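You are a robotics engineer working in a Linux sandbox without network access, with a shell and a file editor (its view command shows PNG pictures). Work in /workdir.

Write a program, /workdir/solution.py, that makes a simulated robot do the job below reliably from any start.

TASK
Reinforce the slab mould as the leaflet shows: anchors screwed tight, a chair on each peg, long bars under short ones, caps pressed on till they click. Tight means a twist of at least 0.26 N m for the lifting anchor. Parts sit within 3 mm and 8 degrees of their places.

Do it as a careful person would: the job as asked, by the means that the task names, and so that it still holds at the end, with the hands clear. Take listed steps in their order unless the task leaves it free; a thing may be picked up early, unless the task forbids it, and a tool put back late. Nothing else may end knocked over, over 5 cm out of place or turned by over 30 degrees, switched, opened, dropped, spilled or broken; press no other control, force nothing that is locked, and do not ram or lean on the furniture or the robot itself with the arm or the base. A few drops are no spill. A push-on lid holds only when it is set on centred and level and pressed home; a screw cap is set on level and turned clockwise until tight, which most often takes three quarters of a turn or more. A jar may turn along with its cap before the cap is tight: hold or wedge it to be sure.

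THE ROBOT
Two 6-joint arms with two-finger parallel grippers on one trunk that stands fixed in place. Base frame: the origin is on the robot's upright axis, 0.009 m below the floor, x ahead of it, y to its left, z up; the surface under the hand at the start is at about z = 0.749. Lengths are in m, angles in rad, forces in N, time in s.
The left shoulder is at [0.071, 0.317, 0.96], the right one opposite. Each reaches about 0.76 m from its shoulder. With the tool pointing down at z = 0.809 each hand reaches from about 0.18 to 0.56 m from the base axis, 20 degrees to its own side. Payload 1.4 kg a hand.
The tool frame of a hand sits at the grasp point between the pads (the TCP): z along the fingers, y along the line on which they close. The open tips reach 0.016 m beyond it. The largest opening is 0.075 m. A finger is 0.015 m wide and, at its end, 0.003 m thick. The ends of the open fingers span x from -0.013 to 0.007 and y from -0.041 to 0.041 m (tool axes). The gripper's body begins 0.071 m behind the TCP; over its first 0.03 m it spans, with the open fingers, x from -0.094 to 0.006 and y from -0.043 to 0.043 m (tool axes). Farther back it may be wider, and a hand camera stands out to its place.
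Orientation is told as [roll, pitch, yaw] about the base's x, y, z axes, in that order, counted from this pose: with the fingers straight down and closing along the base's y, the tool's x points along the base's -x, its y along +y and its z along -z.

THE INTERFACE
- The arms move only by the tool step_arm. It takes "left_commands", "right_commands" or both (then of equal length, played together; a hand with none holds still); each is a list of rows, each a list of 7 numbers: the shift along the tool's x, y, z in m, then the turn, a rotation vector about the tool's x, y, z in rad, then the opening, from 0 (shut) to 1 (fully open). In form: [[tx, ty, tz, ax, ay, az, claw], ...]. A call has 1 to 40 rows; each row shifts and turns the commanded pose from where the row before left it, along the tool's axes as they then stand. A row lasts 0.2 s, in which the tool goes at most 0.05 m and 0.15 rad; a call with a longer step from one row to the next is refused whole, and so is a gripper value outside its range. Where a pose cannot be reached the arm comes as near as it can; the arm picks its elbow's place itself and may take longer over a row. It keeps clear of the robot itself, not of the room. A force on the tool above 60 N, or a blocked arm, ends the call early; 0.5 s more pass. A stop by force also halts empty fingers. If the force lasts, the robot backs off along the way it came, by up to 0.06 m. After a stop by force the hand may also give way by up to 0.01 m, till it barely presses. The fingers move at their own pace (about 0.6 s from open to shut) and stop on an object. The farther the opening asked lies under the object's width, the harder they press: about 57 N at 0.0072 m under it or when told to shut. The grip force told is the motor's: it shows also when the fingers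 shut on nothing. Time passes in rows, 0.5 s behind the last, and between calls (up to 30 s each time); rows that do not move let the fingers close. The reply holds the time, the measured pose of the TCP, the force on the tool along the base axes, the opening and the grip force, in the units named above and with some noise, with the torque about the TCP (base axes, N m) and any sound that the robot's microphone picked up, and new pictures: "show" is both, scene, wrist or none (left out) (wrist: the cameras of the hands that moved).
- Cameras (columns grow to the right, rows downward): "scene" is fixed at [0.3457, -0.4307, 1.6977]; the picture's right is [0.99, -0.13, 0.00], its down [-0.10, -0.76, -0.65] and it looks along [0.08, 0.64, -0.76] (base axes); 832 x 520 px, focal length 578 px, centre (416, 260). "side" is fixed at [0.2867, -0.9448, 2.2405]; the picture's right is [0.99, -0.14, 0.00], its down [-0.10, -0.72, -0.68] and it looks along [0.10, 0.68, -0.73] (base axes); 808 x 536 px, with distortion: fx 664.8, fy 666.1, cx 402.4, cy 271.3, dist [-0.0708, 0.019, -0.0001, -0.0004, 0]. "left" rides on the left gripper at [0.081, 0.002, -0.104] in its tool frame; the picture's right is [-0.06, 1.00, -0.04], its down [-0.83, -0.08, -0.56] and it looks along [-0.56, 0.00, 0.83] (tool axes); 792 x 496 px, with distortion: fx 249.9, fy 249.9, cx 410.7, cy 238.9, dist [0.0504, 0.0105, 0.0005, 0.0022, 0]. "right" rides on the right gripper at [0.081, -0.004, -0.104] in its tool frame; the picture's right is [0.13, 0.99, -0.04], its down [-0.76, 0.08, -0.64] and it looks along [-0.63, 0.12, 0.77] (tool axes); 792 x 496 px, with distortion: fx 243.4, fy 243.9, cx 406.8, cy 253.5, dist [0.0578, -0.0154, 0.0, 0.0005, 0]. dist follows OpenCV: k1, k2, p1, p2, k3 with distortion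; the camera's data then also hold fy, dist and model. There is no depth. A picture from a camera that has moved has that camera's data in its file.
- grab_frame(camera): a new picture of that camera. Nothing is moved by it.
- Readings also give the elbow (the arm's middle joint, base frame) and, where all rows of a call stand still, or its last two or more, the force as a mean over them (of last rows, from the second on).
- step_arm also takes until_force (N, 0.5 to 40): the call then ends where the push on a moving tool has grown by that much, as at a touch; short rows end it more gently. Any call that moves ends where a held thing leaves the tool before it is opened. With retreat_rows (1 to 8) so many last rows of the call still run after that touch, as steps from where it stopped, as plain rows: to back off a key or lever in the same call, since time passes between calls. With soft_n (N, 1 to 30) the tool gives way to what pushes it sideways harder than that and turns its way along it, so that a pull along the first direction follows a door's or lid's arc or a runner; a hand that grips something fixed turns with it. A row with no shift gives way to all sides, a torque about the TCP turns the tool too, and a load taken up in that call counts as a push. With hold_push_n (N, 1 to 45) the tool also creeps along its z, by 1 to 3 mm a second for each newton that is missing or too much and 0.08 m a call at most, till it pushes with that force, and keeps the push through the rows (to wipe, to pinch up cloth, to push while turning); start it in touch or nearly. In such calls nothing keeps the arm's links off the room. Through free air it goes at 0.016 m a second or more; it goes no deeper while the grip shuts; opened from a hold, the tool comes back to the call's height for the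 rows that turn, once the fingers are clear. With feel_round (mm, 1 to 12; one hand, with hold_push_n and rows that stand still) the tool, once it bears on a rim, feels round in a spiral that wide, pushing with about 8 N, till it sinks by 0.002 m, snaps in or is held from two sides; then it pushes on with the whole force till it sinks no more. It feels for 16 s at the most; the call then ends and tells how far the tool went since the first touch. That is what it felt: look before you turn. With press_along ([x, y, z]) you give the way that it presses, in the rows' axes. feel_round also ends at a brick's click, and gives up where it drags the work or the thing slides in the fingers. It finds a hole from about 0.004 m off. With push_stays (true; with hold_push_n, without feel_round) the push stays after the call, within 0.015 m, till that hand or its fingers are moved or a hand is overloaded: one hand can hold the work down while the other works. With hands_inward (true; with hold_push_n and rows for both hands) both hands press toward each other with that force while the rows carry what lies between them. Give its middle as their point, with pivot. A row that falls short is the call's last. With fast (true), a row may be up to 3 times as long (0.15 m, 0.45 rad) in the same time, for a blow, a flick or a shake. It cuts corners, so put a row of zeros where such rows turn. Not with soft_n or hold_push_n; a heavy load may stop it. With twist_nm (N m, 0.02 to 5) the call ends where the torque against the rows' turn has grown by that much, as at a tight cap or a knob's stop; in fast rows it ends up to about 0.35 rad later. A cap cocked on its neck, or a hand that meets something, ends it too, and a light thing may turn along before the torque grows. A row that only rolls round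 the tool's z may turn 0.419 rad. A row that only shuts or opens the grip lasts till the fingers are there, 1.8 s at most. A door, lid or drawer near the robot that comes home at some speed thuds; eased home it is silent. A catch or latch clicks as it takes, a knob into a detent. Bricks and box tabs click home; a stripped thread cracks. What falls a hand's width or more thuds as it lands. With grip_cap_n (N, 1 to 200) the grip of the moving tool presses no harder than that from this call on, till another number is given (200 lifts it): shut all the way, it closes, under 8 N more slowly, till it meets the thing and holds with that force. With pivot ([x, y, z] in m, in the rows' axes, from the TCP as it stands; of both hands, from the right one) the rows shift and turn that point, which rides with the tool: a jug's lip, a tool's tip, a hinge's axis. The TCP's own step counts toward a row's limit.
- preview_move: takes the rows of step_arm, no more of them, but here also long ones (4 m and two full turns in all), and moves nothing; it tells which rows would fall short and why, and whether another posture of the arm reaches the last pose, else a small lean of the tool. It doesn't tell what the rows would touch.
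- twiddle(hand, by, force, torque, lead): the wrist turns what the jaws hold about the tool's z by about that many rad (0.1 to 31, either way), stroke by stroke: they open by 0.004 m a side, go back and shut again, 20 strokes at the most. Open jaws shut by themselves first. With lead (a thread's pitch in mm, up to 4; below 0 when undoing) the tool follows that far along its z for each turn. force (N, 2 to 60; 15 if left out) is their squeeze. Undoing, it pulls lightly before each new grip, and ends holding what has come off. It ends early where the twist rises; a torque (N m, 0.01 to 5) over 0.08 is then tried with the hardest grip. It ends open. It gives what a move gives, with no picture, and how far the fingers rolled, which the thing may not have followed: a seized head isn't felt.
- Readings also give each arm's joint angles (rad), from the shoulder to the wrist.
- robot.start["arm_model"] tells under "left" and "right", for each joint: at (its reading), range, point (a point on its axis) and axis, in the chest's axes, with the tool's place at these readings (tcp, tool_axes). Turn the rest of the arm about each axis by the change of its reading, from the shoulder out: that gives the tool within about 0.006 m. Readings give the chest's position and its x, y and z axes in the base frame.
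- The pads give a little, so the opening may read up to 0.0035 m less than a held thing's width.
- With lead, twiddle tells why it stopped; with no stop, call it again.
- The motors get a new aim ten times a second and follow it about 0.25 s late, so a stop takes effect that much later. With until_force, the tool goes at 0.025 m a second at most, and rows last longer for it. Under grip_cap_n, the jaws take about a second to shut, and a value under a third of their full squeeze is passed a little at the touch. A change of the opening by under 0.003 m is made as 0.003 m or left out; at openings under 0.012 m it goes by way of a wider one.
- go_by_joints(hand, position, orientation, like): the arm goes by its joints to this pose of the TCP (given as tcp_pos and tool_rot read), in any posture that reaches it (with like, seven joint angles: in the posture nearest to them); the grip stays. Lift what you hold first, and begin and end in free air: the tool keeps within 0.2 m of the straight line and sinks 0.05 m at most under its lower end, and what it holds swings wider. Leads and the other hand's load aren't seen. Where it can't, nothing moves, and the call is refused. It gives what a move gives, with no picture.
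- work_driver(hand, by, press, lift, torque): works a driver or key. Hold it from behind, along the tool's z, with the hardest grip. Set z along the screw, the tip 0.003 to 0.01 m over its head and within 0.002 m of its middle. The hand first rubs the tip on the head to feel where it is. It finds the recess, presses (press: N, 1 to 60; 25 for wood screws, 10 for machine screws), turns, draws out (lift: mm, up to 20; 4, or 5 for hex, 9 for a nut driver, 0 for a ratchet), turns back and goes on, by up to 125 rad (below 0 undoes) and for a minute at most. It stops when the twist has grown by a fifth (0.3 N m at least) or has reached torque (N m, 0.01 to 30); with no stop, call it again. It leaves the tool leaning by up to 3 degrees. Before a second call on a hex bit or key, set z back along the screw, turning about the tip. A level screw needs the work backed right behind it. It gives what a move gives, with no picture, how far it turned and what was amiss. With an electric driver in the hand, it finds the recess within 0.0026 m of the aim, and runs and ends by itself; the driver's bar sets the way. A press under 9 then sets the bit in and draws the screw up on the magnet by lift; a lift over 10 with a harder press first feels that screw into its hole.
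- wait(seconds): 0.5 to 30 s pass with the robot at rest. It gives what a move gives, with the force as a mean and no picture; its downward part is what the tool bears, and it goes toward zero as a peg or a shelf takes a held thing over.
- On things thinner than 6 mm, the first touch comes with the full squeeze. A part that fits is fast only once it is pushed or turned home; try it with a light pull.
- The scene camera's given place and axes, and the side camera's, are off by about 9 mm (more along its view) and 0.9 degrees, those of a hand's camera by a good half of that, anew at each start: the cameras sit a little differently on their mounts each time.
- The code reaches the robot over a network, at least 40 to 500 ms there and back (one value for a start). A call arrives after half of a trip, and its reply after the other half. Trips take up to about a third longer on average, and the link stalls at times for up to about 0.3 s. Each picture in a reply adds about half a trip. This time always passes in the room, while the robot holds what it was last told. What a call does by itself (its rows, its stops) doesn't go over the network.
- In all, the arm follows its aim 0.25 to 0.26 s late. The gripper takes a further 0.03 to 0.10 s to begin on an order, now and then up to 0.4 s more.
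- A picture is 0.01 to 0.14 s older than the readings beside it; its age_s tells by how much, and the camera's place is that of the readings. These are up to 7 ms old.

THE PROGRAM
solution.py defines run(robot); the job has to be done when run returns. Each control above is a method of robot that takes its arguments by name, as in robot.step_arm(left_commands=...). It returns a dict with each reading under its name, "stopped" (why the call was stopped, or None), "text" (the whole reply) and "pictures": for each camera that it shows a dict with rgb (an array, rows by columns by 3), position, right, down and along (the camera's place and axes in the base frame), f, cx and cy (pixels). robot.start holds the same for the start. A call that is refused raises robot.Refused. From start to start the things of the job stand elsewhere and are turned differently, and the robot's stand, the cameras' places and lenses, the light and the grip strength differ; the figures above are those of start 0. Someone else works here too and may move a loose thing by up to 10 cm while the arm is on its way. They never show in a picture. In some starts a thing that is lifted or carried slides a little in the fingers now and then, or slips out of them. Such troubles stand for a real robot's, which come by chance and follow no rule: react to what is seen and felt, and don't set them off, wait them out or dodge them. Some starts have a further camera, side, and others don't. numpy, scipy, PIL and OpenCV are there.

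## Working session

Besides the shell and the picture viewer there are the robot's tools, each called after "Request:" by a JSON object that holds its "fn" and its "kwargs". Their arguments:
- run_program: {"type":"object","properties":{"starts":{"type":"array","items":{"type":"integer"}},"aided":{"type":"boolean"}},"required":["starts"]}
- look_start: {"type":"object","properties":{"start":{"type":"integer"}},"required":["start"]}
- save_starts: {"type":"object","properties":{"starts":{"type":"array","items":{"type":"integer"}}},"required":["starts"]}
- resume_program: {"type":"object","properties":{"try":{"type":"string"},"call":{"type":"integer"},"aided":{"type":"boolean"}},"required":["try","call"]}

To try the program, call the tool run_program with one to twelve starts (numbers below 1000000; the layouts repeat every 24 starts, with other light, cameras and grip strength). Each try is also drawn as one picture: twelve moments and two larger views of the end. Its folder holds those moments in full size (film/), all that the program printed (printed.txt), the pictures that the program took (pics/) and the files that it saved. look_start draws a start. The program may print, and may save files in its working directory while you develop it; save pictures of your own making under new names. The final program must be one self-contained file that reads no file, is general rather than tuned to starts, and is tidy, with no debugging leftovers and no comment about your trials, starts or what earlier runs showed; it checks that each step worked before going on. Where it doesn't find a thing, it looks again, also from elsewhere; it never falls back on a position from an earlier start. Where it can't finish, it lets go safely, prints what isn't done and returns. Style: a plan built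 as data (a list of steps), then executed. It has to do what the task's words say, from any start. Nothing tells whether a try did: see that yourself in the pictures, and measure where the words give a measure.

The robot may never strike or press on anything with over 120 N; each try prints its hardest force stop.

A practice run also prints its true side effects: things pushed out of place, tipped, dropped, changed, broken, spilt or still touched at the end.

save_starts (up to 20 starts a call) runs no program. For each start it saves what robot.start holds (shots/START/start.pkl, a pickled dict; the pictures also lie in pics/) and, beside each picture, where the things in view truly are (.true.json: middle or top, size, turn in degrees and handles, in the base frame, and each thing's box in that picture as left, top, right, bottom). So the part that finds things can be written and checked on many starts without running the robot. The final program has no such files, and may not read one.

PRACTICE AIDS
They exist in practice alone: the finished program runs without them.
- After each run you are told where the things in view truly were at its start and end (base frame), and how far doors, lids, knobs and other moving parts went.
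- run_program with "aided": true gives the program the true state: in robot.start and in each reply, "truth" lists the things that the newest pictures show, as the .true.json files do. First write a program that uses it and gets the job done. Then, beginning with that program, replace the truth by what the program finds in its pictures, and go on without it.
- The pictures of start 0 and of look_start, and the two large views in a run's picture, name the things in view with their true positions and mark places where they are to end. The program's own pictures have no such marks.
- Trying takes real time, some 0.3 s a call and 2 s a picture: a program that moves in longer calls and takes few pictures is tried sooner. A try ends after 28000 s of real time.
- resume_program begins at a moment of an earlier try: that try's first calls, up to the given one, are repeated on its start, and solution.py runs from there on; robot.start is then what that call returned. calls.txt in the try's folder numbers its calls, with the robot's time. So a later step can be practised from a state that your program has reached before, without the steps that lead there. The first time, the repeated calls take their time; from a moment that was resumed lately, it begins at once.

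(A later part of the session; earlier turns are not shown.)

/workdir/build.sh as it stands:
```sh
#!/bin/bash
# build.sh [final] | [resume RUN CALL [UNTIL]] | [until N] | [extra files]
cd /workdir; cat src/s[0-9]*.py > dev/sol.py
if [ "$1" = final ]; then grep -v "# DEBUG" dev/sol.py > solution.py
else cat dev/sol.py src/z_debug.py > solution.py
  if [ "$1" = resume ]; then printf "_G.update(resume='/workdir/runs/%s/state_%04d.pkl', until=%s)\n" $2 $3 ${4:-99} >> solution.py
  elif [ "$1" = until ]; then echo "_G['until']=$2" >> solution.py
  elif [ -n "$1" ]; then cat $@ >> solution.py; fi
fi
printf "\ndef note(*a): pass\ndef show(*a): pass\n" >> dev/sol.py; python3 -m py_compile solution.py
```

```bash
cd /workdir && cat src/s3_view.py src/s5_things.py
```

```text
# ---------------------------------------------------------------------------- pictures

TRUNK = grid([-0.2, 0.16], [-0.43, 0.43], [0.8, 0.86])
HAND_BODY = grid([-94, 6], [-43, 43], [-101, -71]) * MM
FINGER = np.vstack([grid([-8, 6.7], [0, 3], [16]), grid([-92, 8.6], [0, 25.5], [-59, -71])]) * MM
FINGER_AS_SEEN = [np.vstack([grid([-6, 6.7], [0, 2.6], [16]), grid([-26, 7.4], [0, 6.5], [-10])]) * MM,
                  np.vstack([grid([-26, 7.4], [0, 6.5], [-10]) * MM, FINGER[4:]])]


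def both_fingers(points, gap):
    return [(points + [0, gap / 2, 0]) * [1, side, 1] for side in (-1, 1)]


def sample(image, pixels, smooth=True):
    """Values of an image at any array of pixel places; zero outside of it."""
    flat = pixels.reshape(-1, 2).astype(np.float32)
    padded = np.pad(flat, ((0, 512 - len(flat) % 512), (0, 0))).reshape(-1, 512, 2)
    values = cv2.remap(image, padded, None, cv2.INTER_LINEAR if smooth else cv2.INTER_NEAREST)
    return values.reshape(-1, *image.shape[2:])[:len(flat)].reshape(pixels.shape[:-1] + image.shape[2:])


def blur(image, sigma):
    return cv2.GaussianBlur(np.asarray(image, np.float32), (0, 0), sigma)


def grow(image, radius):
    size = 2 * int(round(radius)) + 1
    return cv2.dilate(image, cv2.getStructuringElement(cv2.MORPH_ELLIPSE, (size, size)))


def tint(colour, a, b):
    """Balance of two colour channels, which light and shade leave much the same."""
    return (colour[..., a] - colour[..., b]) / (colour[..., a] + colour[..., b] + 12)


class View:
    """An undistorted picture from a hand's camera, with the posture in which it was taken."""

    def __init__(self, arm, picture):
        self.arm, self.joints, self.gap = arm, arm.links, arm.gap
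        self.focus, self.centre = picture["f"], np.array([picture["cx"], picture["cy"]]) - 0.5
        lens, ideal = (np.array([[self.focus, 0, self.centre[0]], [0, fy, self.centre[1]], [0, 0, 1]])
                       for fy in (picture.get("fy", self.focus), self.focus))
        rgb = np.ascontiguousarray(picture["rgb"], np.uint8)
        maps = cv2.initUndistortRectifyMap(lens, np.array(picture.get("dist", np.zeros(5)), float), None, ideal,
                                           rgb.shape[1::-1], cv2.CV_32FC1)
        self.rgb = cv2.remap(rgb, *maps, cv2.INTER_CUBIC, borderMode=cv2.BORDER_REPLICATE)
        self.border = 1 - cv2.remap(np.ones(rgb.shape[:2], np.uint8), *maps, cv2.INTER_NEAREST)
        self.place(np.zeros(6))

    def place(self, slack):
        """Set the camera's pose: where the joints put it, nudged by some slack."""
        self.slack = slack
        self.pose = nudged(self.arm.pose_at(self.joints) @ self.arm.mount, slack)
        self.tool = self.pose @ inv(self.arm.mount)
        self.eye = self.pose[:3, 3]
        self.__dict__.pop("clear", None)

    def project(self, points, pose=None):
        local = apply(inv(self.pose if pose is None else pose), points)
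        depth = local[..., 2:]
        return np.where(depth > 0.005, local[..., :2] / np.maximum(depth, 0.005), 50) * self.focus + self.centre

    def colour(self, pixels):
        return sample(self.rgb, pixels) * self.arm.balance

    def rim(self, piece):
        """The corners of a convex piece that lie on its outline, in order."""
        depth = (piece - self.eye) @ self.pose[:3, 2] - 0.01
        ahead = depth > 0
        if not ahead.any():
            return piece[:1]
        share = (depth[ahead, None] / (depth[ahead, None] - depth[~ahead]))[..., None]
        cuts = piece[ahead, None] * (1 - share) + piece[~ahead] * share
        piece = np.vstack([piece[ahead], cuts.reshape(-1, 3)])
        return piece[cv2.convexHull(self.project(piece).astype(np.float32), returnPoints=False).ravel()]

    def cover(self, pieces):
        """Mask of the pixels that some convex pieces fill."""
        mask = np.zeros(self.rgb.shape[:2], np.uint8)
        for piece in pieces:
            cv2.fillConvexPoly(mask, np.round(self.project(self.rim(piece)) * 16).astype(np.int32), 1, shift=4)
        return mask

    @cached_property
    def hand(self):
        """Mask of the pixels that the hand fills or that lie beyond the picture."""
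        pieces = [HAND_BODY * [1, 1.25, 1] + [0.004, 0, 0.004], HAND_BODY - [0, 0, 0.03]]
        pieces += [finger for piece in FINGER_AS_SEEN for finger in both_fingers(piece, self.gap)]
        return self.cover([apply(self.tool, piece) for piece in pieces]) | self.border

    @cached_property
    def clear(self):
        """Mask of the pixels that neither the hand nor the trunk hides."""
        return 1 - (grow(self.hand, 3) | grow(self.cover([TRUNK]), 6))

    def outline(self, pieces, mask):
        """Points along the joint outline of convex pieces, within a mask, with their outward normals."""
        points, normals, rims = [], [], [self.rim(piece) for piece in pieces]
        for rim in rims:
            sides = np.roll(rim, -1, 0) - rim
            ends = np.cumsum(norm(sides, axis=1))
            along = np.arange(0, ends[-1], 1.5 * norm(rim - self.eye, axis=1).mean() / self.focus)
            side = np.searchsorted(ends, along, "right")
            points.append(rim[side] + sides[side] - unit(sides[side]) * (ends[side] - along)[:, None])
            normals.append(unit(self.project(rim + sides) - self.project(rim))[side, ::-1] * [1, -1])
        points, normals = np.vstack(points), np.vstack(normals)
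        beside = self.project(points) + np.multiply.outer([-1.5, 1.4, 2.5], normals)
        free = sample(mask, beside, False).all(0) & ~sample(self.cover(rims), beside[1:], False).any(0)
        return points[free], normals[free]

    def corners(self, rays, count):
        """SIFT features of the picture redrawn along the given world rays."""
        pixels = self.project(self.eye + rays)
        image = sample(self.rgb.astype(np.float32) @ np.float32([0.15, 0.3, 0.55]), pixels).astype(np.uint8)
        mask = 1 - grow(1 - sample(self.clear, pixels, smooth=False), 9)
        points, codes = cv2.SIFT_create(count, contrastThreshold=0.008).detectAndCompute(image, mask)
        if len(points) < 5:
            return np.zeros((5, 3)), np.zeros((5, 128), np.float32)
        found = sample(rays.astype(np.float32), np.array([point.pt for point in points]) - 0.25)
        return unit(found) @ self.pose[:3, :3], np.sqrt(codes / codes.sum(1, keepdims=True))

    @cached_property
    def features(self):
        """Features as seen straight down and as seen all round: camera rays and their codes."""
        v, u = np.mgrid[-500:500, -500:500] / 300
        below = np.stack([u, -v, -np.ones_like(u)], -1)
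        v, u = np.mgrid[-100:300, -940:940] / 300
        around = np.stack([np.cos(u), -np.sin(u), -v], -1)
        return [self.corners(below, 2200), self.corners(around, 1200)]


def edge_offsets(profiles, offsets, strength):
    """Where each profile rises most steeply, and by how much it rises there."""
    rise = strength(np.gradient(cv2.GaussianBlur(profiles.astype(np.float32), (25, 1), 2.5), axis=1) * 10)
    peaks = (rise >= np.roll(rise, 1, 1)) & (rise >= np.roll(rise, -1, 1))
    merit = rise * peaks * (1 - 0.5 * (offsets / offsets[-9]) ** 2)
    best = merit[:, 8:-8].argmax(1) + 8
    return offsets[best], (rise * peaks)[np.arange(len(best)), best]


def across(pixels, normals, span):
    """Offsets and pixel places along each normal, four to a pixel."""
    offsets = np.arange(-4 * round(span) - 8, 4 * round(span) + 9) / 4
    return offsets, pixels[:, None] + normals[:, None] * offsets[:, None]


# ---------------------------------------------------------------------------- things

def ring(radius, height, angles=np.arange(24) * PI / 12):
    return np.c_[radius * np.cos(angles), radius * np.sin(angles), np.full(len(angles), height)]


def lathe(*profile):
    """A convex round piece from pairs of radius and height."""
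    return np.vstack([ring(*pair) for pair in profile])


def prong(*profile):
    """A quarter of a round piece, cut back by half a slot's width on both sides."""
    return np.vstack([np.vstack([ring(r, z, np.linspace(np.arcsin(slot / r), np.arccos(slot / r), 5)),
                                 [slot, slot, z]]) for r, slot, z in profile])


@dataclass(eq=False)
class Solid:
    """A box, or a cylinder about its z, that the hands have to keep clear of."""
    pose: np.ndarray
    half: np.ndarray
    round: bool = False

    def distance(self, points):
        x, y, z = np.moveaxis(np.abs(apply(inv(self.pose), points)), -1, 0)
        spans = (np.hypot(x, y), z) if self.round else (x, y, z)
        over = np.array([span - half for span, half in zip(spans, self.half[-len(spans):])])
        return np.sqrt((np.maximum(over, 0) ** 2).sum(0)) + np.minimum(over.max(0), 0)

    def hides(self, points, eye):
        """Whether the box round this solid lies between an eye and each point."""
        start, end = apply(inv(self.pose), eye), apply(inv(self.pose), points)
        shares = np.array([(side * self.half - start) / (end - start + 1e-12) for side in (-1, 1)])
        return np.maximum(shares.min(0).max(-1), 0) < np.minimum(shares.max(0).min(-1), 1)

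    @cached_property
    def corners(self):
        return apply(self.pose, (lathe((1, -1), (1, 1)) if self.round else grid(*[[-1, 1]] * 3)) * self.half)


def box(corners, pose=np.eye(4)):
    return Solid(pose @ shift(*corners.mean(0)), np.ptp(corners, axis=0) / 2)


@dataclass(eq=False)
class Kind:
    """A sort of thing: convex pieces in nominal millimetres about its middle and its z axis, the change of
    colour at its outline, and the tilts at which it can rest."""
    name: str
    pieces: list
    edge: tuple
    shine: float = 0.0
    tilts: tuple = (PI / 2,)
    spins: int = 32

    @cached_property
    def half(self):
        return np.vstack(self.pieces).max(0)

    @cached_property
    def drums(self):
        """Radius, bottom and top of the cylinders round its pieces."""
        return np.unique(np.round([(norm(piece[:, :2], axis=1).max(), piece[:, 2].min(), piece[:, 2].max())
                                   for piece in self.pieces], 1), axis=0)

    @cached_property
    def twins(self):
        """The turns that leave it alike."""
        spun = turn(2, np.arange(self.spins) * 2 * PI / self.spins)
        return np.vstack([spun, spun @ turn(0, PI)]) if self in BARS else spun

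    def contrast(self, rise):
        """How much a change of colour looks like the step from such a thing to its background."""
        return rise @ np.float32(self.edge) + self.shine * np.abs(rise @ np.float32([0.2, 0.4, 0.4]))


PEGS = grid([60, -60], [0, -110, 110], [0])
STUDS = grid([0], [-55, 55], [0])
PEG_HEIGHT, STUD_HEIGHT, FLOOR_HEIGHT, WALL_HEIGHT = 8.2, 9.2, 21, 62.4
INNER, OUTER = np.array([120, 170]), np.array([138, 188])
WALLS = [grid(*span, [0, WALL_HEIGHT]) * [side, side, 1] for side in (-1, 1)
         for span in (([INNER[0], OUTER[0]], [-OUTER[1], OUTER[1]]), ([-OUTER[0], OUTER[0]], [INNER[1], OUTER[1]]))]
MOULD = Kind("mould", WALLS + [lathe((3.6, 0), (3.6, 5), (2.75, PEG_HEIGHT)) + peg for peg in PEGS]
             + [lathe((6, 0), (6, STUD_HEIGHT)) + stud for stud in STUDS], (0.3, 0.5, -1.2))
ANCHOR = Kind("anchor", [lathe((13, -28.2), (13, 18.3)), lathe((13, 18.3), (17.1, 22.3), (17.1, 28.2))],
              (1.0, 0, -1.0), shine=0.6, tilts=(PI / 2 - 0.081, 0, PI))
PRONGS = apply(turn(2, np.arange(4) * PI / 2), prong((15.7, 5.9, -3), (15.7, 5.9, 18.8), (15, 7.9, 23.4)))
CHAIR = Kind("chair", [lathe((20.5, -23.4), (20.5, -20.8)), lathe((15.7, -20.8), (15.7, -3)), *PRONGS],
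             (1.2, 0, -0.8), tilts=(0, PI / 2 + 0.13, PI), spins=4)
CAP = Kind("cap", [lathe((19.6, -8), (19.6, 6), (18.4, 7.8))], (-1.0, 1.25, 0), tilts=(0, PI / 2))
LONG_BAR = Kind("long bar", [lathe((5, -155), (5, 155))], (1.2, 0, -1.1), shine=0.2)
SHORT_BAR = Kind("short bar", [lathe((5, -105), (5, 105))], (1.2, 0, -1.1), shine=0.2)
BARS = (LONG_BAR, SHORT_BAR)
EDGE_BIAS = 0.25


@dataclass(eq=False)
class Thing:
    """A thing at its pose. Its size is the true length of a nominal millimetre."""
    kind: Kind
    pose: np.ndarray
    size: float
    match: float = 0.0
    seen: int = 0
    doubt: np.ndarray = None

    @property
    def middle(self):
        return self.pose[:3, 3]

    @property
    def axis(self):
        return self.pose[:3, 2]

    @property
    def pieces(self):
        return [apply(self.pose, piece * self.size) for piece in self.kind.pieces]

    @property
    def solid(self):
        return Solid(self.pose, self.kind.half * self.size, round=True)

    @cached_property
    def solids(self):
        return [Solid(self.pose @ shift(z=(low + high) / 2), np.array([radius, radius, (high - low) / 2]), True)
                for radius, low, high in self.kind.drums * self.size]

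    def move(self, pose):
        self.pose = pose
        self.__dict__.pop("solids", None)

    def resting(self, spot, yaw, tilt):
        """This thing as it would rest on a spot."""
        turned = replace(self, pose=turn(2, yaw) @ turn(1, tilt))
        return replace(self, pose=shift(*spot - UP * np.vstack(turned.pieces)[:, 2].min()) @ turned.pose)

    def edges(self, view, mask, span):
        """How far the outline misses the edges in a view, which of them are clear, and how a step moves it."""
        points, normals = view.outline(self.pieces, mask)
        if len(points) == 0:
            return np.zeros((0, 11))
        pixels, depth = view.project(points), (points - view.eye) @ view.pose[:3, 2]
        reach = np.clip(span * view.focus / np.median(depth), 2, 30)
        offsets, places = across(pixels, normals, reach)
        colours = view.colour(places)
        usable = sample(mask, places, False)
        miss, rise = edge_offsets(colours, offsets, lambda rise: self.kind.contrast(rise) * usable)
        push = np.c_[normals * view.focus, -((pixels - view.centre) * normals).sum(1)] @ view.pose[:3, :3].T
        push, lever = push / depth[:, None], points - self.middle
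        clear = rise > 3 + 0.06 * colours.mean((1, 2))
        return np.c_[miss, clear, clear / (1 + (3 * miss / reach) ** 2) ** 2 / reach ** 2,
                     push, np.cross(lever, push), (lever * push).sum(1), np.ones(len(miss))]

    def fitted(self, sights, spread, axes, spans):
        """This thing with its outline laid onto the edges in some pairs of view and mask.

        The spread tells how far place, turn and size may give, along the axes. The edges are sought
        within each of the spans in turn, and may all lie a little inside or outside of the outline.
        """
        basis = block_diag(axes, axes, np.eye(2))
        prior = basis @ np.diag(np.maximum([*spread, EDGE_BIAS], 1e-5) ** -2) @ basis.T
        step, thing = np.zeros(8), self
        for span in spans:
            rows = np.vstack([np.zeros((0, 11))] + [thing.edges(view, mask, span * MM) for view, mask in sights])
            (miss, clear, weights), slope = rows[:, :3].T, rows[:, 3:]
            doubt = inv(slope.T @ (slope * weights[:, None]) + prior)
            change = doubt @ (slope.T @ (weights * miss) - prior @ step)
            step = step + change
            match = (clear * np.exp(-((miss - slope @ change) / 1.3) ** 2)).sum() / max(len(rows), 25)
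            thing = replace(self, pose=nudged(self.pose, step[:6]), size=self.size * (1 + step[6]),
                            match=match, seen=len(rows), doubt=np.sqrt(np.diag(doubt)))
        return thing
```

```bash
cd /workdir && cat src/s6_finding.py src/z_debug.py
```

```text
# ---------------------------------------------------------------------------- finding things

LEAFLET_HALF = np.array([0.155, 0.215, 0.004])


def mosaic(sights, cells, feature, normal=UP):
    """Mean of a colour feature at some cells, favouring views from near and square on, and its weight."""
    total, weight = 0.0, 1e-9
    for view, mask in sights:
        pixels, towards = view.project(cells), view.eye - cells
        share = sample(mask, pixels, False) * (0.3 * (towards @ normal) / (towards ** 2).sum(-1)) ** 2
        total, weight = total + feature(view.colour(pixels)) * share, weight + share
    return total / weight, weight


def plane_cells(pose, half, pitch):
    """Cells in a rectangle about the origin of a pose; rows run along its x."""
    xs, ys = (np.arange(-round(h / pitch), round(h / pitch) + 1) * pitch for h in half)
    return apply(pose, grid(xs, ys, [0.0])).reshape(len(xs), len(ys), 3)


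def peak(image):
    return np.unravel_index(np.argmax(image), image.shape)


def find_mould(views, height):
    """The mould, found by its yellow floor and fitted by its walls, pegs and studs."""
    sights, pitch = [(view, view.clear) for view in views], 0.005
    cells = plane_cells(shift(0.5, 0, height + 0.04), (0.5, 0.9), pitch)
    yellow, weight = mosaic(sights, cells, lambda colour: tint(colour, 1, 2))
    yellow = np.where(weight > 0.05, np.maximum(yellow, np.median(yellow[weight > 1])), 0).astype(np.float32)
    yaws, scores = np.arange(-PI / 2, PI / 2, 0.04), []
    for yaw in yaws:
        inside = np.abs(plane_cells(turn(2, -yaw), (0.22, 0.22), pitch)[..., :2]) < INNER * MM
        scores.append(cv2.filter2D(yellow, -1, inside.all(-1) / inside.all(-1).sum()))
    best = peak(np.array(scores))
    guess = Thing(MOULD, shift(*cells[best[1:]][:2], height + FLOOR_HEIGHT * MM) @ turn(2, yaws[best[0]]), MM)
    return guess.fitted(sights, [0.03, 0.03, 0.02, 0, 0, 0.2, 0.05], np.eye(3), (30, 25, 20, 15, 10, 8, 6, 4, 3, 2, 2))


def find_leaflet(views, points, ground):
    """The board that leans behind the mould, found by its print and its brightness."""
    x, y, z = apply(inv(ground), points).T
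    raised = points[(x > 0.17) & (x < 0.6) & (np.abs(y) < 0.4) & (z > 0.02) & (z < 0.3)]
    plane = fit_plane(raised, 0.003, lambda normals: np.abs(np.abs(normals[:, 2]) - 0.5) < 0.25)
    if plane is None:
        raise Trouble("the leaflet's board was not found")
    centre, normal, _ = plane
    face = shift(*centre) @ turn(2, heading(-normal)) @ turn(1, -np.arccos(normal[2]))
    face = face @ shift(LEAFLET_HALF[0] - (centre[2] - ground[2, 3]) / face[2, 0])
    cells = plane_cells(face, (0.1, 0.45), 0.005)
    bright, _ = mosaic([(view, view.clear) for view in views], cells, lambda colour: colour[..., 0], normal)
    window = np.ones(round(2 * LEAFLET_HALF[1] / 0.005) | 1)
    middle = cells[len(cells) // 2, np.argmax(np.convolve(np.quantile(bright, 0.7, axis=0), window, "same"))]
    return Solid(frame(middle - normal * LEAFLET_HALF[2], face[:3, :3]), LEAFLET_HALF)


def find_rack(sights, ground, size):
    """The two rails and the spine of the bars' rack, which stands in line with the mould."""
    cells = plane_cells(ground @ shift(0, 330 * size, 18 * size), (84 * size, 136 * size), 2 * size)
    colour, _ = mosaic(sights, cells, lambda colour: np.moveaxis(colour, -1, 0))
    off_rail = np.abs(np.abs(np.arange(-84, 85, 2)) - 65)
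    step = np.abs(colour[:, off_rail < 7].mean(1) - colour[:, np.abs(off_rail - 15) < 4].mean(1)).sum(0)
    middle = 330 + 2 * (np.argmax(np.convolve(np.minimum(step, np.median(step)), np.ones(97), "valid")) - 20)
    return [box((grid(xs, [-half, half], [0, top]) + [0, middle, 0]) * size, ground)
            for xs, half, top in (([-75, -55], 102, 25), ([55, 75], 102, 25), ([-55, 55], 18, 7))]


class Bench:
    """What is known of the bench and of the things on it."""

    def __init__(self, views, points):
        self.mould = find_mould(views, np.median(points[np.abs(points[:, 2] - 0.75) < 0.05, 2]) - 0.005)
        if self.mould.match < 0.3:
            raise Trouble("the mould was not found")
        self.size = self.mould.size
        self.ground = self.mould.pose @ shift(z=-FLOOR_HEIGHT * self.size)
        self.height = self.ground[2, 3]
        self.leaflet = find_leaflet(views, points, self.ground)
        self.stand = np.vstack([self.leaflet.corners, self.leaflet.corners * [1, 1, 0] + UP * self.height
                                - 0.15 * self.leaflet.pose[:3, 2] * [1, 1, 0]])
        self.walls = [box(wall * [1, 1, 1 + FLOOR_HEIGHT / WALL_HEIGHT] * self.size, self.ground) for wall in WALLS]
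        self.robot = [box(TRUNK)] + [Solid(pose, np.array([0.07, 0.07, 0.12]), True) for pose in SHOULDERS.values()]
        self.parts = []
        sights = [(view, self.unhidden(view)) for view in views]
        self.rack = find_rack(sights, self.ground, self.size)
        tints, weight = mosaic(sights, plane_cells(self.ground, (0.2, 0.55), 0.01),
                               lambda colour: np.array([tint(colour, 0, 1), tint(colour, 0, 2)]))
        self.tints = np.median(tints[:, weight > np.median(weight)], 1)

    def solids(self, but=None):
        return ([self.leaflet] + self.walls + self.rack + self.robot
                + [solid for part in self.parts if part is not but for solid in part.solids])

    def clearance(self, poses, balls, but=None, most=0.04):
        """How far some balls (rows of x, y, z, radius) stay from everything, at each of several poses.

        Height over the bench top or the mould's floor counts threefold, since fingertips have to go near them.
        """
        points = apply(poses, balls[:, :3])
        room = np.minimum(3 * ((points - self.dropped(points))[..., 2] - balls[:, 3]).min(1), most)
        low, high = (points - balls[:, 3:]).min(1) - most, (points + balls[:, 3:]).max(1) + most
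        for solid in self.solids(but):
            corners = solid.corners
            near = ((corners.max(0) > low) & (corners.min(0) < high)).all(1)
            if near.any():
                room[near] = np.minimum(room[near], (solid.distance(points[near]) - balls[:, 3]).min(1))
        return room

    def worth(self, lens, cameras, points):
        """How well a camera like that of the view lens sees each point from each of several poses."""
        eyes = cameras[:, None, :3, 3]
        seen = sample(1 - grow(lens.hand, 25), lens.project(points, cameras), False) > 0
        for solid in self.walls + [self.leaflet, self.robot[0]]:
            seen &= ~solid.hides(points, eyes)
        towards = eyes - points
        return seen * np.clip(unit(towards)[..., 2], 0, 0.85) * 0.2 / np.maximum(norm(towards, axis=-1), 0.17)



    def unhidden(self, view, thing=None, but=None):
        """Mask of a view without the known parts, and without what hides a thing (or else the bench top)."""
        solids = [] if thing is self.mould else self.walls
        if thing is not None:
            solids = [solid for solid in solids if solid.hides(thing.solid.corners, view.eye).any()]
        solids = solids + [part.solid for part in self.parts if part is not but]
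        return view.clear & (1 - grow(view.cover([self.stand] + [solid.corners for solid in solids]), 1))

    def sights(self, views, thing, count, but=None):
        """The views that show a thing best and from different sides, each with its mask."""
        points, ranked = apply(thing.pose, grid([0], [0], np.linspace(-1, 1, 9)) * thing.solid.half), []
        for view in views:
            seen = sample(view.clear, view.project(points), False) > 0
            for solid in self.walls + [self.leaflet]:
                seen &= ~solid.hides(points, view.eye)
            towards = view.eye - thing.middle
            ranked.append((seen.mean() * np.sqrt(abs(towards[2])) / norm(towards) ** 1.5, unit(towards), view))
        chosen = []
        for worth, side, view in sorted(ranked, key=lambda entry: -entry[0]):
            if worth > 0.6 and len(chosen) < count and all(norm(side - other) > 0.25 for other, _ in chosen):
                chosen.append((side, view))
        return [(view, self.unhidden(view, thing, but)) for _, view in chosen]

    def likeness(self, kind, colour):
        """How much a colour is that of a kind of part and not of the bench: red for caps, else grey."""
        if kind is CAP:
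            return np.clip((tint(colour, 0, 1) - self.tints[0] - 0.05) / 0.15, 0, 1)
        return np.clip(1.3 * (0.8 - tint(colour, 0, 2) / self.tints[1]), 0, 1)

    def dropped(self, points):
        """Points let down onto the mould's floor or the bench top."""
        inside = (np.abs(apply(inv(self.ground), points)[..., :2]) < OUTER * self.size).all(-1)
        return points * [1, 1, 0] + UP * (self.height + inside[..., None] * FLOOR_HEIGHT * self.size)


def spots(image, cells, length, radius):
    """Places and directions in which a mosaic shows a stroke of some half length and radius, best first."""
    pitch = norm(cells[1, 0] - cells[0, 0])
    yaws, scores = np.arange(0, PI, 0.004 / (length + 0.001)), []
    for yaw in yaws:
        x, y, _ = np.moveaxis(plane_cells(turn(2, -yaw), [length + 3 * radius] * 2, pitch), -1, 0)
        away = np.hypot(np.maximum(np.abs(x) - length, 0), y) / radius
        inside, around = away < 1, (away > 1.8) & (away < 2.8)
        scores.append(cv2.filter2D(image, -1, inside / inside.sum() - around / around.sum()))
    score, best = np.max(scores, 0), np.argmax(scores, 0)
    while score.max() > 0.12:
        spot, yaw = cells[peak(score)], yaws[best[peak(score)]] + heading(cells[1, 0] - cells[0, 0])
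        yield score.max(), spot, yaw
        local = np.abs(apply(inv(shift(*spot) @ turn(2, yaw)), cells))
        score[np.hypot(np.maximum(local[..., 0] - length, 0), local[..., 1]) < 2 * radius] = 0


def freedom(thing, slide, swing):
    """Spread and axes for fitting a resting part. A bar may also lie higher, lower or aslant."""
    loose = thing.kind in BARS
    axes = turn(2, heading(thing.axis))[:3, :3]
    return np.array([slide, slide, slide / 2 * loose, 0, swing / 10 * loose, swing, 0]), axes


def ends_agree(bench, sights, bar):
    """Whether a bar shows just short of both of its ends, and not just beyond them."""
    along = np.multiply.outer([1, -1], bar.kind.half[2] + np.multiply.outer([-1, 1], np.arange(8, 36, 2)))
    cells = apply(bar.pose, np.multiply.outer(along * bar.size, UP))
    likeness, weight = mosaic(sights, cells, lambda colour: bench.likeness(bar.kind, colour))
    inside, beyond = np.median(np.where(weight > 0.05, likeness, [[1], [0]]), -1).T
    return (inside - beyond).min() > 0.2


def recognise(bench, views, kind, tilt, spot, yaw):
    """The part of some kind and tilt that best fits what the views show at a spot."""
    if kind in BARS:
        starts = grid([0], [0, 8, 16], [0])
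    elif tilt % PI == 0:
        starts = grid([0], [0], np.arange(3 if kind is CHAIR else 1) * PI / 6)
    elif kind is ANCHOR:
        starts = grid([-8, 0, 8], [0], [0, PI])
    else:
        starts = grid([0], [0], np.arange(10) * PI / 5)
    guesses = [Thing(kind, np.eye(4), bench.size).resting(spot + apply(turn(2, yaw), [x, 0, z]) * MM, yaw + angle, tilt)
               for x, z, angle in starts]
    sights = bench.sights(views, guesses[0], 6)
    best = max((guess.fitted(sights[:3], *freedom(guess, 0.01, 0.3), (9, 6, 4, 3)) for guess in guesses),
               key=lambda guess: guess.match)
    best = best.fitted(sights, *freedom(best, 0.005, 0.15), (5, 3, 2, 2))
    lowest = np.vstack(best.pieces)
    best.move(shift(z=max((bench.dropped(lowest) - lowest)[:, 2].max(), 0) * (kind in BARS)) @ best.pose)
    return replace(best, match=0.0) if kind in BARS and sights and not ends_agree(bench, sights, best) else best


def find_parts(bench, views, wanted):
    """Add parts of the wanted kinds to the bench. Returns the kinds still missing, and doubtful finds."""
    wanted, doubtful = list(wanted), []
    cells = bench.dropped(plane_cells(bench.ground @ shift(0.08), (0.35, 0.6), 0.003))
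    for attempt, kind in itertools.product(range(3), (CAP, LONG_BAR, SHORT_BAR, CHAIR, ANCHOR)):
        if kind not in wanted or attempt >= len(kind.tilts):
            continue
        image, weight = mosaic([(view, bench.unhidden(view)) for view in views], cells + 0.014 * UP,
                               lambda colour: bench.likeness(kind, colour))
        radius = np.clip(kind.half[0], 6, 14)
        length = max(kind.half[2] - radius, 0) * abs(np.sin(kind.tilts[attempt]))
        found = spots(np.float32(image * np.minimum(weight / 0.1, 1)), cells, length * bench.size, radius * bench.size)
        found = [(score, recognise(bench, views, kind, kind.tilts[attempt], spot, yaw))
                 for score, spot, yaw in itertools.islice(found, min(len(wanted), 2 * wanted.count(kind)) + 6)]
        for score, part in sorted(found, key=lambda find: -find[0] / 2 - find[1].match):
            if part.match < 0.5 or part.match + score < 1.0 or part.seen < 120:
                doubtful.append(part)
            elif kind in wanted and all(other.solid.distance(part.middle) > 3 * MM for other in bench.parts):
                bench.parts.append(part)
                wanted.remove(kind)
    return wanted, sorted(doubtful, key=lambda part: -part.match)


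import pickle as _pk, time as _time, sys as _sys, types as _types, traceback as _tb, io as _io
_G = {'n': 0, 'notes': open('notes.txt', 'w'), 'tiles': 0}
def note(*a):
    f = lambda x: '[' + ' '.join('%.3g' % v if abs(v) < 1 and np.abs(x).max() < 1.5 else '%.1f' % v for v in np.round(np.ravel(x), 3)) + ']' if isinstance(x, np.ndarray) else '%.2f' % x if isinstance(x, float) else str(x)
    print(_G['n'], *map(f, a), file=_G['notes'], flush=True)
def show(view, thing, mask, S=200):
    import os; os.makedirs('tiles', exist_ok=True)
    pts = view.outline(thing.pieces, mask)[0]; uv = np.clip(view.project(np.vstack(thing.pieces) if thing.kind not in BARS or not len(pts) else pts), 0, [792, 496]); c = (uv.max(0) + uv.min(0)) / 2; k = S / ((uv.max(0) - uv.min(0)).max() * 1.3 + 16)
    im = cv2.warpAffine(view.rgb, np.array([[k, 0, S / 2 - k * c[0]], [0, k, S / 2 - k * c[1]]]), (S, S), flags=cv2.INTER_CUBIC); im = (255 * (im / 255.) ** .7).astype(np.uint8)
    for u in view.project(pts)[::2]: cv2.circle(im, tuple(np.round(((u - c) * k + S / 2) * 16).astype(int).tolist()), 4, (0, 255, 255), -1, 8, 4)
    cv2.putText(im, '%d %.2f' % (_G['n'], thing.match), (2, 12), 0, .45, (255, 0, 0)); _G['tiles'] += 1
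    cv2.imwrite('tiles/%04d_%03d.png' % (_G['n'], _G['tiles']), im[..., ::-1])
class _P(_pk.Pickler):
    def persistent_id(s, o):
        if isinstance(o, _Spy): return '_spy'
        if isinstance(o, Kind): return o.name.upper().replace(' ', '_')
        if isinstance(o, type) and globals().get(o.__name__) is o and o.__module__ == Rig.__module__: return o.__name__
class _U(_pk.Unpickler):
    def persistent_load(s, i): return _G.get('spy') if i == '_spy' else globals()[i]
class _Spy:
    def __init__(s, robot):
        s._r = robot; s.start = robot.start; s.Refused = robot.Refused; s.f = open('log.pkl', 'wb'); s.keep('start', {}, robot.start); _G['spy'] = s
    def keep(s, name, k, r):
        if isinstance(r, dict):
            for l in r['text'].splitlines():
                if not l.startswith(('t:', 'left_', 'right_', 'chest', 'left joints', 'right joints')) and l.strip(): note('TEXT', name, l[:230])
            r = dict(r, pictures={c: dict(v, rgb=cv2.imencode('.jpg', v['rgb'], [cv2.IMWRITE_JPEG_QUALITY, 96, cv2.IMWRITE_JPEG_SAMPLING_FACTOR, cv2.IMWRITE_JPEG_SAMPLING_FACTOR_444])[1]) for c, v in (r.get('pictures') or {}).items()})
        else: note('REFUSED', name, r[:200])
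        _pk.dump((name, k, r), s.f); s.f.flush()
    def __getattr__(s, name):
        def call(**k):
            _G['n'] += 1
            try: r = getattr(s._r, name)(**k)
            except s.Refused as e: s.keep(name, k, str(e)); raise
            s.keep(name, k, r); return r
        return call
_do, _prepare, _run = Worker.do, prepare, run
def _do2(self, step):
    note('STEP', len(self.fixed), step, 'cpu', _time.process_time())
    for a in self.rig.arms: a.lens.__dict__.pop('features', None); a.lens.hand; a.lens.rgb = np.broadcast_to(np.uint8(0), (1, 1, 3))
    with open('state_%04d.pkl' % _G['n'], 'wb') as f: _P(f).dump(self)
    if len(self.fixed) >= _G.get('until', 99): raise Trouble('debug end')
    return _do(self, step)
Worker.do = _do2
def prepare(rig):
    if 'resume' not in _G: return _prepare(rig)
    w = _U(open(_G['resume'], 'rb')).load(); _G['n'] = int(_G['resume'][-8:-4]); rig.__dict__.update(w.rig.__dict__); w.rig = rig
    return w
def run(robot):
    spy = _Spy(robot)
    if 'resume' in _G: Rig.__init__ = lambda s, r: None
    try: _run(spy)
    except Exception: note('CRASH', _tb.format_exc()[-900:]); print(_tb.format_exc()[-300:])
```

```bash
cd /workdir && cat src/s7_moving.py src/s8a_planning.py; cat dev/rp.py
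```

```text
# ---------------------------------------------------------------------------- moving about

PARKED = {"left": np.array([0.9, 0.0, 1.6, 1.4, 0.0, 0.0]), "right": np.array([-0.9, 0.0, 1.6, 1.4, 0.0, 0.0])}
FREE_AIR = 0.025


def loop(corners, spacing):
    """Points along a closed polygon."""
    return np.vstack([np.linspace(a, b, int(norm(b - a) / spacing) + 1, endpoint=False)
                      for a, b in zip(corners, np.roll(corners, -1, 0))])


def hand_balls(arm, shut, wide):
    """Balls that stand for a hand whose fingers move between two openings."""
    order, points = [0, 1, 3, 2], []
    tip, root = (FINGER[rows][order] + np.outer([0, 1, 1, 0], [0, (wide - shut) / 2, 0])
                 for rows in (slice(0, 4), slice(4, 12, 2)))
    for share in np.linspace(0, 1, 9) ** 1.5:
        points += both_fingers(loop(tip + (root - tip) * share, 0.009 + 0.02 * share), shut)
    points = np.vstack(points + [loop(HAND_BODY[k::2][order], 0.025) for k in (0, 1)])
    stalk = np.linspace([*arm.mount[:3, 3], 0.022], [0, 0, -0.125, 0.012], 5)
    wrist = np.linspace([-0.044, 0, -0.125, 0.04], [-0.044, 0, -0.24, 0.045], 5)
    return np.vstack([np.c_[points, 0.03 * (FINGER[0, 2] - points[:, 2])], stalk, wrist])


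def part_balls(part, pose):
    """Balls that stand for a part at some pose."""
    radius, _, half = part.solid.half
    if part.kind in BARS:
        return np.c_[apply(pose, grid([0], [0], np.linspace(radius - half, half - radius, 40))), np.full(40, radius)]
    points = np.vstack(part.kind.pieces)[::2] * part.size
    return np.c_[apply(pose, points), np.zeros(len(points))]


class Mover:
    """Takes the hands through free air and points their cameras."""

    def __init__(self, rig, bench):
        self.rig, self.bench = rig, bench
        self.random = np.random.default_rng(0)

    def balls(self, arm):
        hand = hand_balls(arm, arm.gap, max(arm.gap, arm.opening))
        return hand if arm.held is None else np.vstack([hand, part_balls(arm.held, arm.hold)])

    def shortfall(self, arm, path):
        """By how much a joint path lacks room. It may begin in a tight place, if it leads away from it."""
        joints = np.vstack([np.linspace(a, b, int(np.abs(b - a).max() / 0.08) + 8) for a, b in zip(path, path[1:])])
        poses = arm.pose_at(joints)
        room = self.bench.clearance(poses, self.balls(arm), arm.held)
        gone = norm(poses[:, :3, 3] - poses[0, :3, 3], axis=1)
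        return (np.minimum(0.8 * room[0] + 0.12 * gone, FREE_AIR) - room).max()

    def roomiest(self, arm, paths):
        """The first of some paths that has room, or else the one that comes nearest to it."""
        tried = []
        for path in paths:
            tried.append((self.shortfall(arm, path), len(tried), path))
            if tried[-1][0] <= 0:
                break
        if not tried or min(tried)[0] > 0.012:
            raise Trouble("no free way was found for the hand")
        return min(tried)[2]

    def way_up(self, arm, joints):
        """A joint path from a posture to one in which hand and load are above everything."""
        pose, balls = arm.pose_at(joints), self.balls(arm)
        level = self.bench.height + (FLOOR_HEIGHT + WALL_HEIGHT) * self.bench.size + FREE_AIR

        def lowest(poses):
            return (apply(poses, balls[:, :3])[..., 2] - balls[:, 3]).min(-1)

        if lowest(pose) > level and self.bench.clearance(pose[None], balls, arm.held)[0] > FREE_AIR:
            return [joints]
        outward = turn(2, joints[0])[:3, :3]
        boldness = np.linspace(0, 1.5, 300)[:, None]
        steps = self.random.normal([-0.05, 0, 0.03, 0, -0.15, 0], [0.07, 0.05, 0.03, 0.1, 0.25, 0.1], (300, 6))
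        steps = (steps * boldness) @ block_diag(outward, outward).T + np.eye(6)[2] * (level + 0.01 - lowest(pose))
        poses = np.array([nudged(pose, step) for step in steps])
        ends = arm.joints_for(poses)
        return self.roomiest(arm, [[joints, end] for end in ends[(joint_room(ends) > 0.02) & (lowest(poses) > level)][:60]])

    def route(self, arm, goal):
        rise, fall = self.way_up(arm, arm.links), self.way_up(arm, goal)
        a, b = rise[-1], fall[-1]
        high = np.r_[(a + b)[0] / 2, 0.3, 1.2, 1.4, 0, (a + b)[5] / 2]
        vias = (a + b) / 2 + np.linspace(0.2, 1.2, 40)[:, None] * (self.random.normal(high, 0.2, (40, 6)) - (a + b) / 2)
        over = self.roomiest(arm, [[a, b]] + [[a, via, b] for via in vias[joint_room(vias) > 0.02]])
        return rise[1:] + over[1:] + fall[-2::-1]

    def go(self, arm, goal, look=False):
        """Take an arm to some joint angles, with the other arm parked."""
        for other in self.rig.arms:
            if other is not arm and np.abs(other.links - PARKED[other.name]).max() > 0.1:
                self.follow(other, self.route(other, PARKED[other.name]))
        arm.drift, arm.bias = np.eye(4), np.zeros(6)
        return self.follow(arm, self.route(arm, goal), look=look)

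    def follow(self, arm, path, **options):
        stop, views = self.rig.play({arm: path}, pace=0.7, **options)
        if stop:
            raise Trouble(f"the {arm.name} hand was stopped: {stop}")
        return views

    def look_at(self, points, need=1.0, arms=None, unlike=()):
        """Take a picture from where some points show best, and from another side than the views unlike."""
        options = []
        for arm in arms or self.rig.arms:
            joints = self.random.uniform([-0.6, -0.3, 0.5, 0.6, -0.5, -1.9], [0.6, 1.3, 2.4, 1.5, 0.5, 1.9], (4000, 6))
            aims = self.random.choice(points, len(joints), p=None if np.isscalar(need) else need / need.sum())
            joints[:, 0] = np.clip(joints[:, 0] + heading(aims - arm.base[:3, 3]), -1.3, 1.3)
            poses = arm.pose_at(joints)
            fair = (np.abs(poses[:, 2, 3] - self.bench.height - 0.2) < 0.1) & (poses[:, 2, 2] < -0.55)
            joints, cameras = joints[fair][:700], poses[fair][:700] @ arm.mount
            merit = (self.bench.worth(arm.lens, cameras, points) * need).sum(1)
            for view in unlike:
                sides = unit(cameras[:, :3, 3] - points.mean(0)) - unit(view.eye - points.mean(0))
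                merit *= np.minimum(norm(sides, axis=1) / 0.7, 1)
            merit *= 1 - 0.04 * np.abs(joints - arm.links).max(1)
            options += [(merit[k], arm, joints[k]) for k in np.argsort(-merit)[:150]]
        for _, arm, joints in sorted(options, key=lambda option: -option[0]):
            lowered = shift(z=np.array([0, -0.05])) @ arm.pose_at(joints)
            balls = hand_balls(arm, 0, FULL_GAP)
            if (self.bench.clearance(lowered[:1], balls)[0] > FREE_AIR
                    and (apply(lowered[1], balls[:, :3])[:, 2] - balls[:, 3]).min() > self.bench.height + FREE_AIR):
                arm.opening = FULL_GAP
                return self.go(arm, joints, look=True)[0]
        raise Trouble("no place to look from was found")


# ---------------------------------------------------------------------------- choosing grasps

HOVER = 0.055
LEAST_MARGIN = 0.004
SHORTEST_STROKE = 8
WIDTHS = {ANCHOR: (26, 34.2), CHAIR: (29, 31.4), CAP: (39.3, 39.3), LONG_BAR: (10, 10), SHORT_BAR: (10, 10)}


def holds_of(part):
    """The ways to hold a part, as its poses in the tool's frame, with the cost of each.

    The pads close across the part's axis, which passes them at some depth beyond the TCP. The pitch
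    is the angle by which the fingers lean away from that axis.
    """
    all_round = np.arange(-20, 21) * 0.12
    if part.kind in BARS:
        along, spin, pitch, depth = grid([-32, 0, 32], [0], PI / 2 + np.arange(-3, 8) * 0.13, [8, 12.5]).T
        cost = np.abs(along) / 100 + (depth - 8) / 10
    elif part.kind is CHAIR:
        along, spin, pitch, depth = grid([-2, 13], np.arange(6) * PI / 12, all_round, [8]).T
        cost = (along + 2) / 25 + 0.3 * np.abs(spin - PI / 4)
    elif part.kind is CAP:
        along, spin, pitch, depth = grid([-4, 0, 2.5, 4.5], [0], all_round, [8]).T
        cost = np.abs(along) / 20
    else:
        along, spin, pitch, depth = grid([-6, 23], [0], all_round, [8]).T
        by_shank = np.where((pitch < -0.65) | (pitch > 1.25), 0, np.inf)
        cost = np.where(along < 0, by_shank, 1.0 * (np.abs(pitch) > 0.65))
    tools = shift(z=along * part.size) @ turn(2, spin) @ turn(1, PI - pitch) @ shift(z=-depth * MM)
    return inv(tools[cost < np.inf]), cost[cost < np.inf]


def raised(tools, height):
    """Tool poses lifted along the plane between the fingers."""
    closing = tools[..., :3, 1]
    return shift(*np.moveaxis(height * unit(UP - closing * closing[..., 2:]), -1, 0)) @ tools


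def strain(joints):
    """The cost of postures near a joint's limit or with a straight elbow, where the arm is least exact."""
    room = joint_room(joints)
    return np.where(room > 0.03, 4 * np.maximum(0.15 - room, 0) + 2 * np.maximum(0.9 - joints[..., 2], 0), np.inf)


@dataclass
class Leg:
    """One carry on a part's way: the arm, its grasp, where the part is put, and the cost of the whole way."""
    arm: Arm
    part: Thing
    tool: np.ndarray
    target: np.ndarray
    cost: float


class Planner:
    """Chooses grasps, and places to put a part down for another grasp."""

    def __init__(self, arms, bench):
        self.arms, self.bench = arms, bench
        self.random = np.random.default_rng(1)
        corners = [solid.corners for solid in bench.walls + bench.rack] + [part.middle for part in bench.parts]
        self.firm = ConvexHull(np.vstack(corners)[:, :2]).equations

    def balls(self, arm, part, margin=LEAST_MARGIN):
        narrow, wide = np.array(WIDTHS[part.kind]) * part.size
        return hand_balls(arm, narrow + 2 * LEAST_MARGIN, wide + 2 * margin)

    def opening(self, arm, part, tool):
        """An opening that leaves the fingers about as much room outside as inside."""
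        for margin in (0.014, 0.011, 0.008, 0.006, LEAST_MARGIN):
            if self.bench.clearance(raised(tool[None], 0.003), self.balls(arm, part, margin), part)[0] > 0.6 * margin:
                break
        return WIDTHS[part.kind][1] * part.size + 2 * margin

    def costs(self, arm, tools, balls, but):
        """The cost of taking each of some tool poses from above."""
        above = raised(tools, HOVER)
        cost = strain(arm.joints_for(tools)) + 0.3 * strain(arm.joints_for(above))
        cost += np.where(tools[..., 2, 2] < -0.4, 1.2 * (1 + tools[..., 2, 2]) + 0.5 * np.abs(tools[..., 2, 1]), np.inf)
        for poses, least in ((tools, 0.0015), (above, 0.004)):
            fair = cost < np.inf
            if fair.any():
                room = self.bench.clearance(poses[fair], balls, but, most=0.02)
                cost[fair] += np.where(room > least, (0.0035 / np.maximum(room, least)) ** 2, np.inf)
        return cost

    def reach(self, arm, part, pose, holds, sweep=0):
        """For each hold, the cost and the tool pose of the best grasp of a part at a pose.

        With a sweep, the hand must be able to turn the part clockwise through so many of its twins.
        """
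        tools = pose @ part.kind.twins @ inv(holds)[:, None]
        cost = self.costs(arm, tools, self.balls(arm, part), part)
        cost = np.max([np.roll(cost, step, 1) for step in range(sweep + 1)], 0)
        return cost.min(1), tools[np.arange(len(holds)), cost.argmin(1)]

    def best_sweep(self, arm, part, pose, holds, sweeps):
        """Cost, tool pose and sweep of the best grasp, where longer sweeps are worth some cost."""
        options = []
        for sweep in sweeps:
            cost, tools = self.reach(arm, part, pose, holds, sweep)
            options.append((cost.min() + 8 / (sweep + 1), tools[cost.argmin()], sweep))
        return min(options, key=lambda option: option[0])

    def stages(self, part, tilts, count):
        """Some roomy places on the bench top or the mould's floor where a part could rest."""
        bench, tries = self.bench, 150 * count
        spots = apply(bench.ground, self.random.uniform([-0.25, -0.55, 0], [0.3, 0.5, 0], (tries, 3)))
        rests = np.array([part.resting(np.zeros(3), 0, tilt).pose for tilt in tilts])
        poses = (shift(*bench.dropped(spots).T) @ turn(2, self.random.uniform(-PI, PI, tries))
                 @ self.random.choice(rests, tries))
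        balls = part_balls(part, np.eye(4))
        points = apply(poses, balls[::3, :3])[..., :2]
        bumps = apply(bench.mould.pose, np.vstack([PEGS, STUDS]) * bench.size)[:, :2]
        nearest = np.min([norm((spots - arm.base[:3, 3])[:, :2], axis=1) for arm in self.arms], 0)
        poses = poses[((points @ self.firm[:, :2].T + self.firm[:, 2]).max((1, 2)) < 0.01) & (nearest < 0.52)
                      & (norm(points[:, :, None] - bumps, axis=-1).min((1, 2)) > 0.018)]
        room = bench.clearance(shift(z=0.012) @ poses, balls, part, most=0.03)
        return poses[np.argsort(-room, kind="stable")[:min(count, (room > 0.012).sum())]]

    def next_leg(self, parts, goal):
        """The first carry of the cheapest way that takes one of some parts to a goal, maybe over stages."""
        part, carrier = parts[0], next((arm for arm in self.arms if arm.held), None)
        holds, own = holds_of(part)
        sweep = SHORTEST_STROKE * (part.kind is ANCHOR)

        def table(thing, pose, arms, holds):
            grasps = [self.reach(arm, thing, pose, holds, sweep * (pose is goal)) for arm in arms]
            cost, tools = map(np.array, zip(*grasps))
            if pose is goal:
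                cost = 2 * cost + np.where((sweep > 0) & (holds[:, 2, 2] > -0.8), np.inf, 0)
            return cost, tools

        starts = [] if carrier else [table(thing, thing.pose, self.arms, holds) for thing in parts]
        stand_in = part if len(parts) == 1 else replace(part)
        stops, costs, laden, upright = [], [], [], [PI / 2 * (part.kind in BARS)]
        for count, tilts, enough in ((0, (), 3.6), (20, upright, 5.2), (40, upright, 6.5), (60, part.kind.tilts[:2], 0)):
            for pose in self.stages(stand_in, tilts, count) if count else [goal]:
                stops.append(pose)
                costs.append(table(stand_in, pose, self.arms, holds)[0])
                laden += [table(part, pose, [carrier], carrier.hold[None])[0].item()] if carrier else []
            between = np.array([(row + costs + own).min((1, 2)) + 1 for row in costs])
            onward = np.r_[0, np.min(between + np.r_[0, between[0, 1:]], 1)[1:]]
            legs = [Leg(carrier, part, None, stop, 1 + cost + rest) for stop, cost, rest in zip(stops, laden, onward)]
            for thing, (cost, tools) in zip(parts, starts):
                total = 1 + cost + own + costs + onward[:, None, None]
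                stop, arm, hold = peak(-total)
                legs.append(Leg(self.arms[arm], thing, tools[arm, hold], stops[stop], total.min()))
            best = min(legs, key=lambda leg: leg.cost)
            if best.cost < enough or starts and min(cost.min() for cost, _ in starts) == np.inf:
                break
        return best


import sys,pickle,time,os,glob
import sol
from sol import *
np.set_printoptions(precision=4,suppress=True,linewidth=170)
def log(run):
    f=open(f'/workdir/runs/{run}/log.pkl','rb')
    while 1:
        try: n,k,r=pickle.load(f)
        except Exception: return
        yield n,k,r
def dec(r): return dict(r,pictures={c:dict(v,rgb=cv2.imdecode(v['rgb'],1)) for c,v in r['pictures'].items()})
class End(BaseException): pass
class Replay:
    class Refused(Exception): pass
    def __init__(s,run): s.it=log(run); s.start=dec(next(s.it)[2]); s.n=0
    def __getattr__(s,name):
        def call(**k):
            try: n,k0,r=next(s.it)
            except StopIteration: raise End()
            s.n+=1; assert n==name,(s.n,n,name)
            if isinstance(r,str): raise s.Refused(r)
            return dec(r)
        return call
def save(im,name='a'): cv2.imwrite(f'/workdir/v/{name}.png',np.clip(im,0,255).astype(np.uint8)[...,::-1] if im.ndim==3 else np.clip(im,0,255).astype(np.uint8))
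def mont(T,cols):
    T=[np.dstack([t]*3) if t.ndim==2 else t for t in T]; H=max(t.shape[0] for t in T);W=max(t.shape[1] for t in T); M=np.zeros((H*((len(T)+cols-1)//cols),W*cols,3),np.float32)
    for i,t in enumerate(T): M[i//cols*H:i//cols*H+t.shape[0],i%cols*W:i%cols*W+t.shape[1]]=t
    return M
def tile(view,things,S=300,mask=None,gamma=.7,pad=1.25):
    pts=np.vstack([view.outline(t.pieces,view.clear if mask is None else mask)[0] for t in things]); 
    uv=view.project(np.vstack(things[0].pieces)); uv=np.clip(uv,0,[792,496]); c=(uv.max(0)+uv.min(0))/2; k=S/((uv.max(0)-uv.min(0)).max()*pad+6)
    im=cv2.warpAffine(view.rgb,np.array([[k,0,S/2-k*c[0]],[0,k,S/2-k*c[1]]]),(S,S),flags=cv2.INTER_CUBIC); im=(255*(im/255.)**gamma).astype(np.uint8)
    for u in view.project(pts): cv2.circle(im,tuple(np.round(((u-c)*k+S/2)*16).astype(int).tolist()),8 if k>2 else 1,(0,255,255),-1,8,4)
    return im
def photo(sights,cells,normal=UP,power=2):
    tot=0;w=1e-9
    for v,m in sights:
        px=v.project(cells); t=v.eye-cells; s=sample(m,px,False)*(0.3*np.maximum(t@normal,0)/(t**2).sum(-1))**power; tot=tot+v.colour(px)*s[...,None]; w=w+s
    return tot/w[...,None]
def ruled(im,n):
    im=im.copy(); h,w=im.shape[:2]; im[h//2%n::n,::4]=255,0,0; im[::4,w//2%n::n]=255,0,0; im[h//2]=im[:,w//2]=0,0,255; return im
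def cal(n): return pickle.load(open(sorted(glob.glob(f'/workdir/runs/0[2-9]*start{n}/cal.pkl'))[-1],'rb'))
Arm.drift=np.eye(4)
def bench_of(n):
    rig,b,views,truth=cal(n); fm,fl=sol.find_mould,sol.find_leaflet; sol.find_mould=lambda *a: replace(b.mould,kind=MOULD); sol.find_leaflet=lambda *a: b.leaflet
    b=Bench(views,np.array([[0,0,.75]])); sol.find_mould,sol.find_leaflet=fm,fl; return rig,b,views,truth
ALL=[CAP]*6+[CHAIR]*6+[ANCHOR]*2+[LONG_BAR]*2+[SHORT_BAR]*3
def scene(n):
    rig,b,views,truth=bench_of(n); K={k.name:k for k in ALL}
    b.parts=[Thing(K[k],p,b.size) for k,p in pickle.load(open(glob.glob(f'/workdir/runs/*start{n}/parts.pkl')[0],'rb'))]
    return rig,b,views,truth
def goals(b):
    P=lambda p,z:b.mould.pose@shift(*(np.array(p)+[0,0,z])*b.size)
    return [(ANCHOR,P(s,28.2)) for s in STUDS]+[(CHAIR,P(s,23.4)) for s in PEGS]+[(LONG_BAR,P([x,0,0],25.4)@turn(2,PI/2)@turn(1,PI/2)) for x in (60,-60)]+[(SHORT_BAR,P([0,y,0],35.4)@turn(1,PI/2)) for y in (-110,0,110)]+[(CAP,P(s,51.4)) for s in PEGS]
```

```bash
cd /workdir && ./build.sh until 3 && cat last.sh
```

```text
#!/bin/bash
d=$(ls -d /workdir/runs/* | tail -1); echo $d; sed 's/ \{20,\}//' $d/printed.txt | cut -c1-${1:-260}
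```

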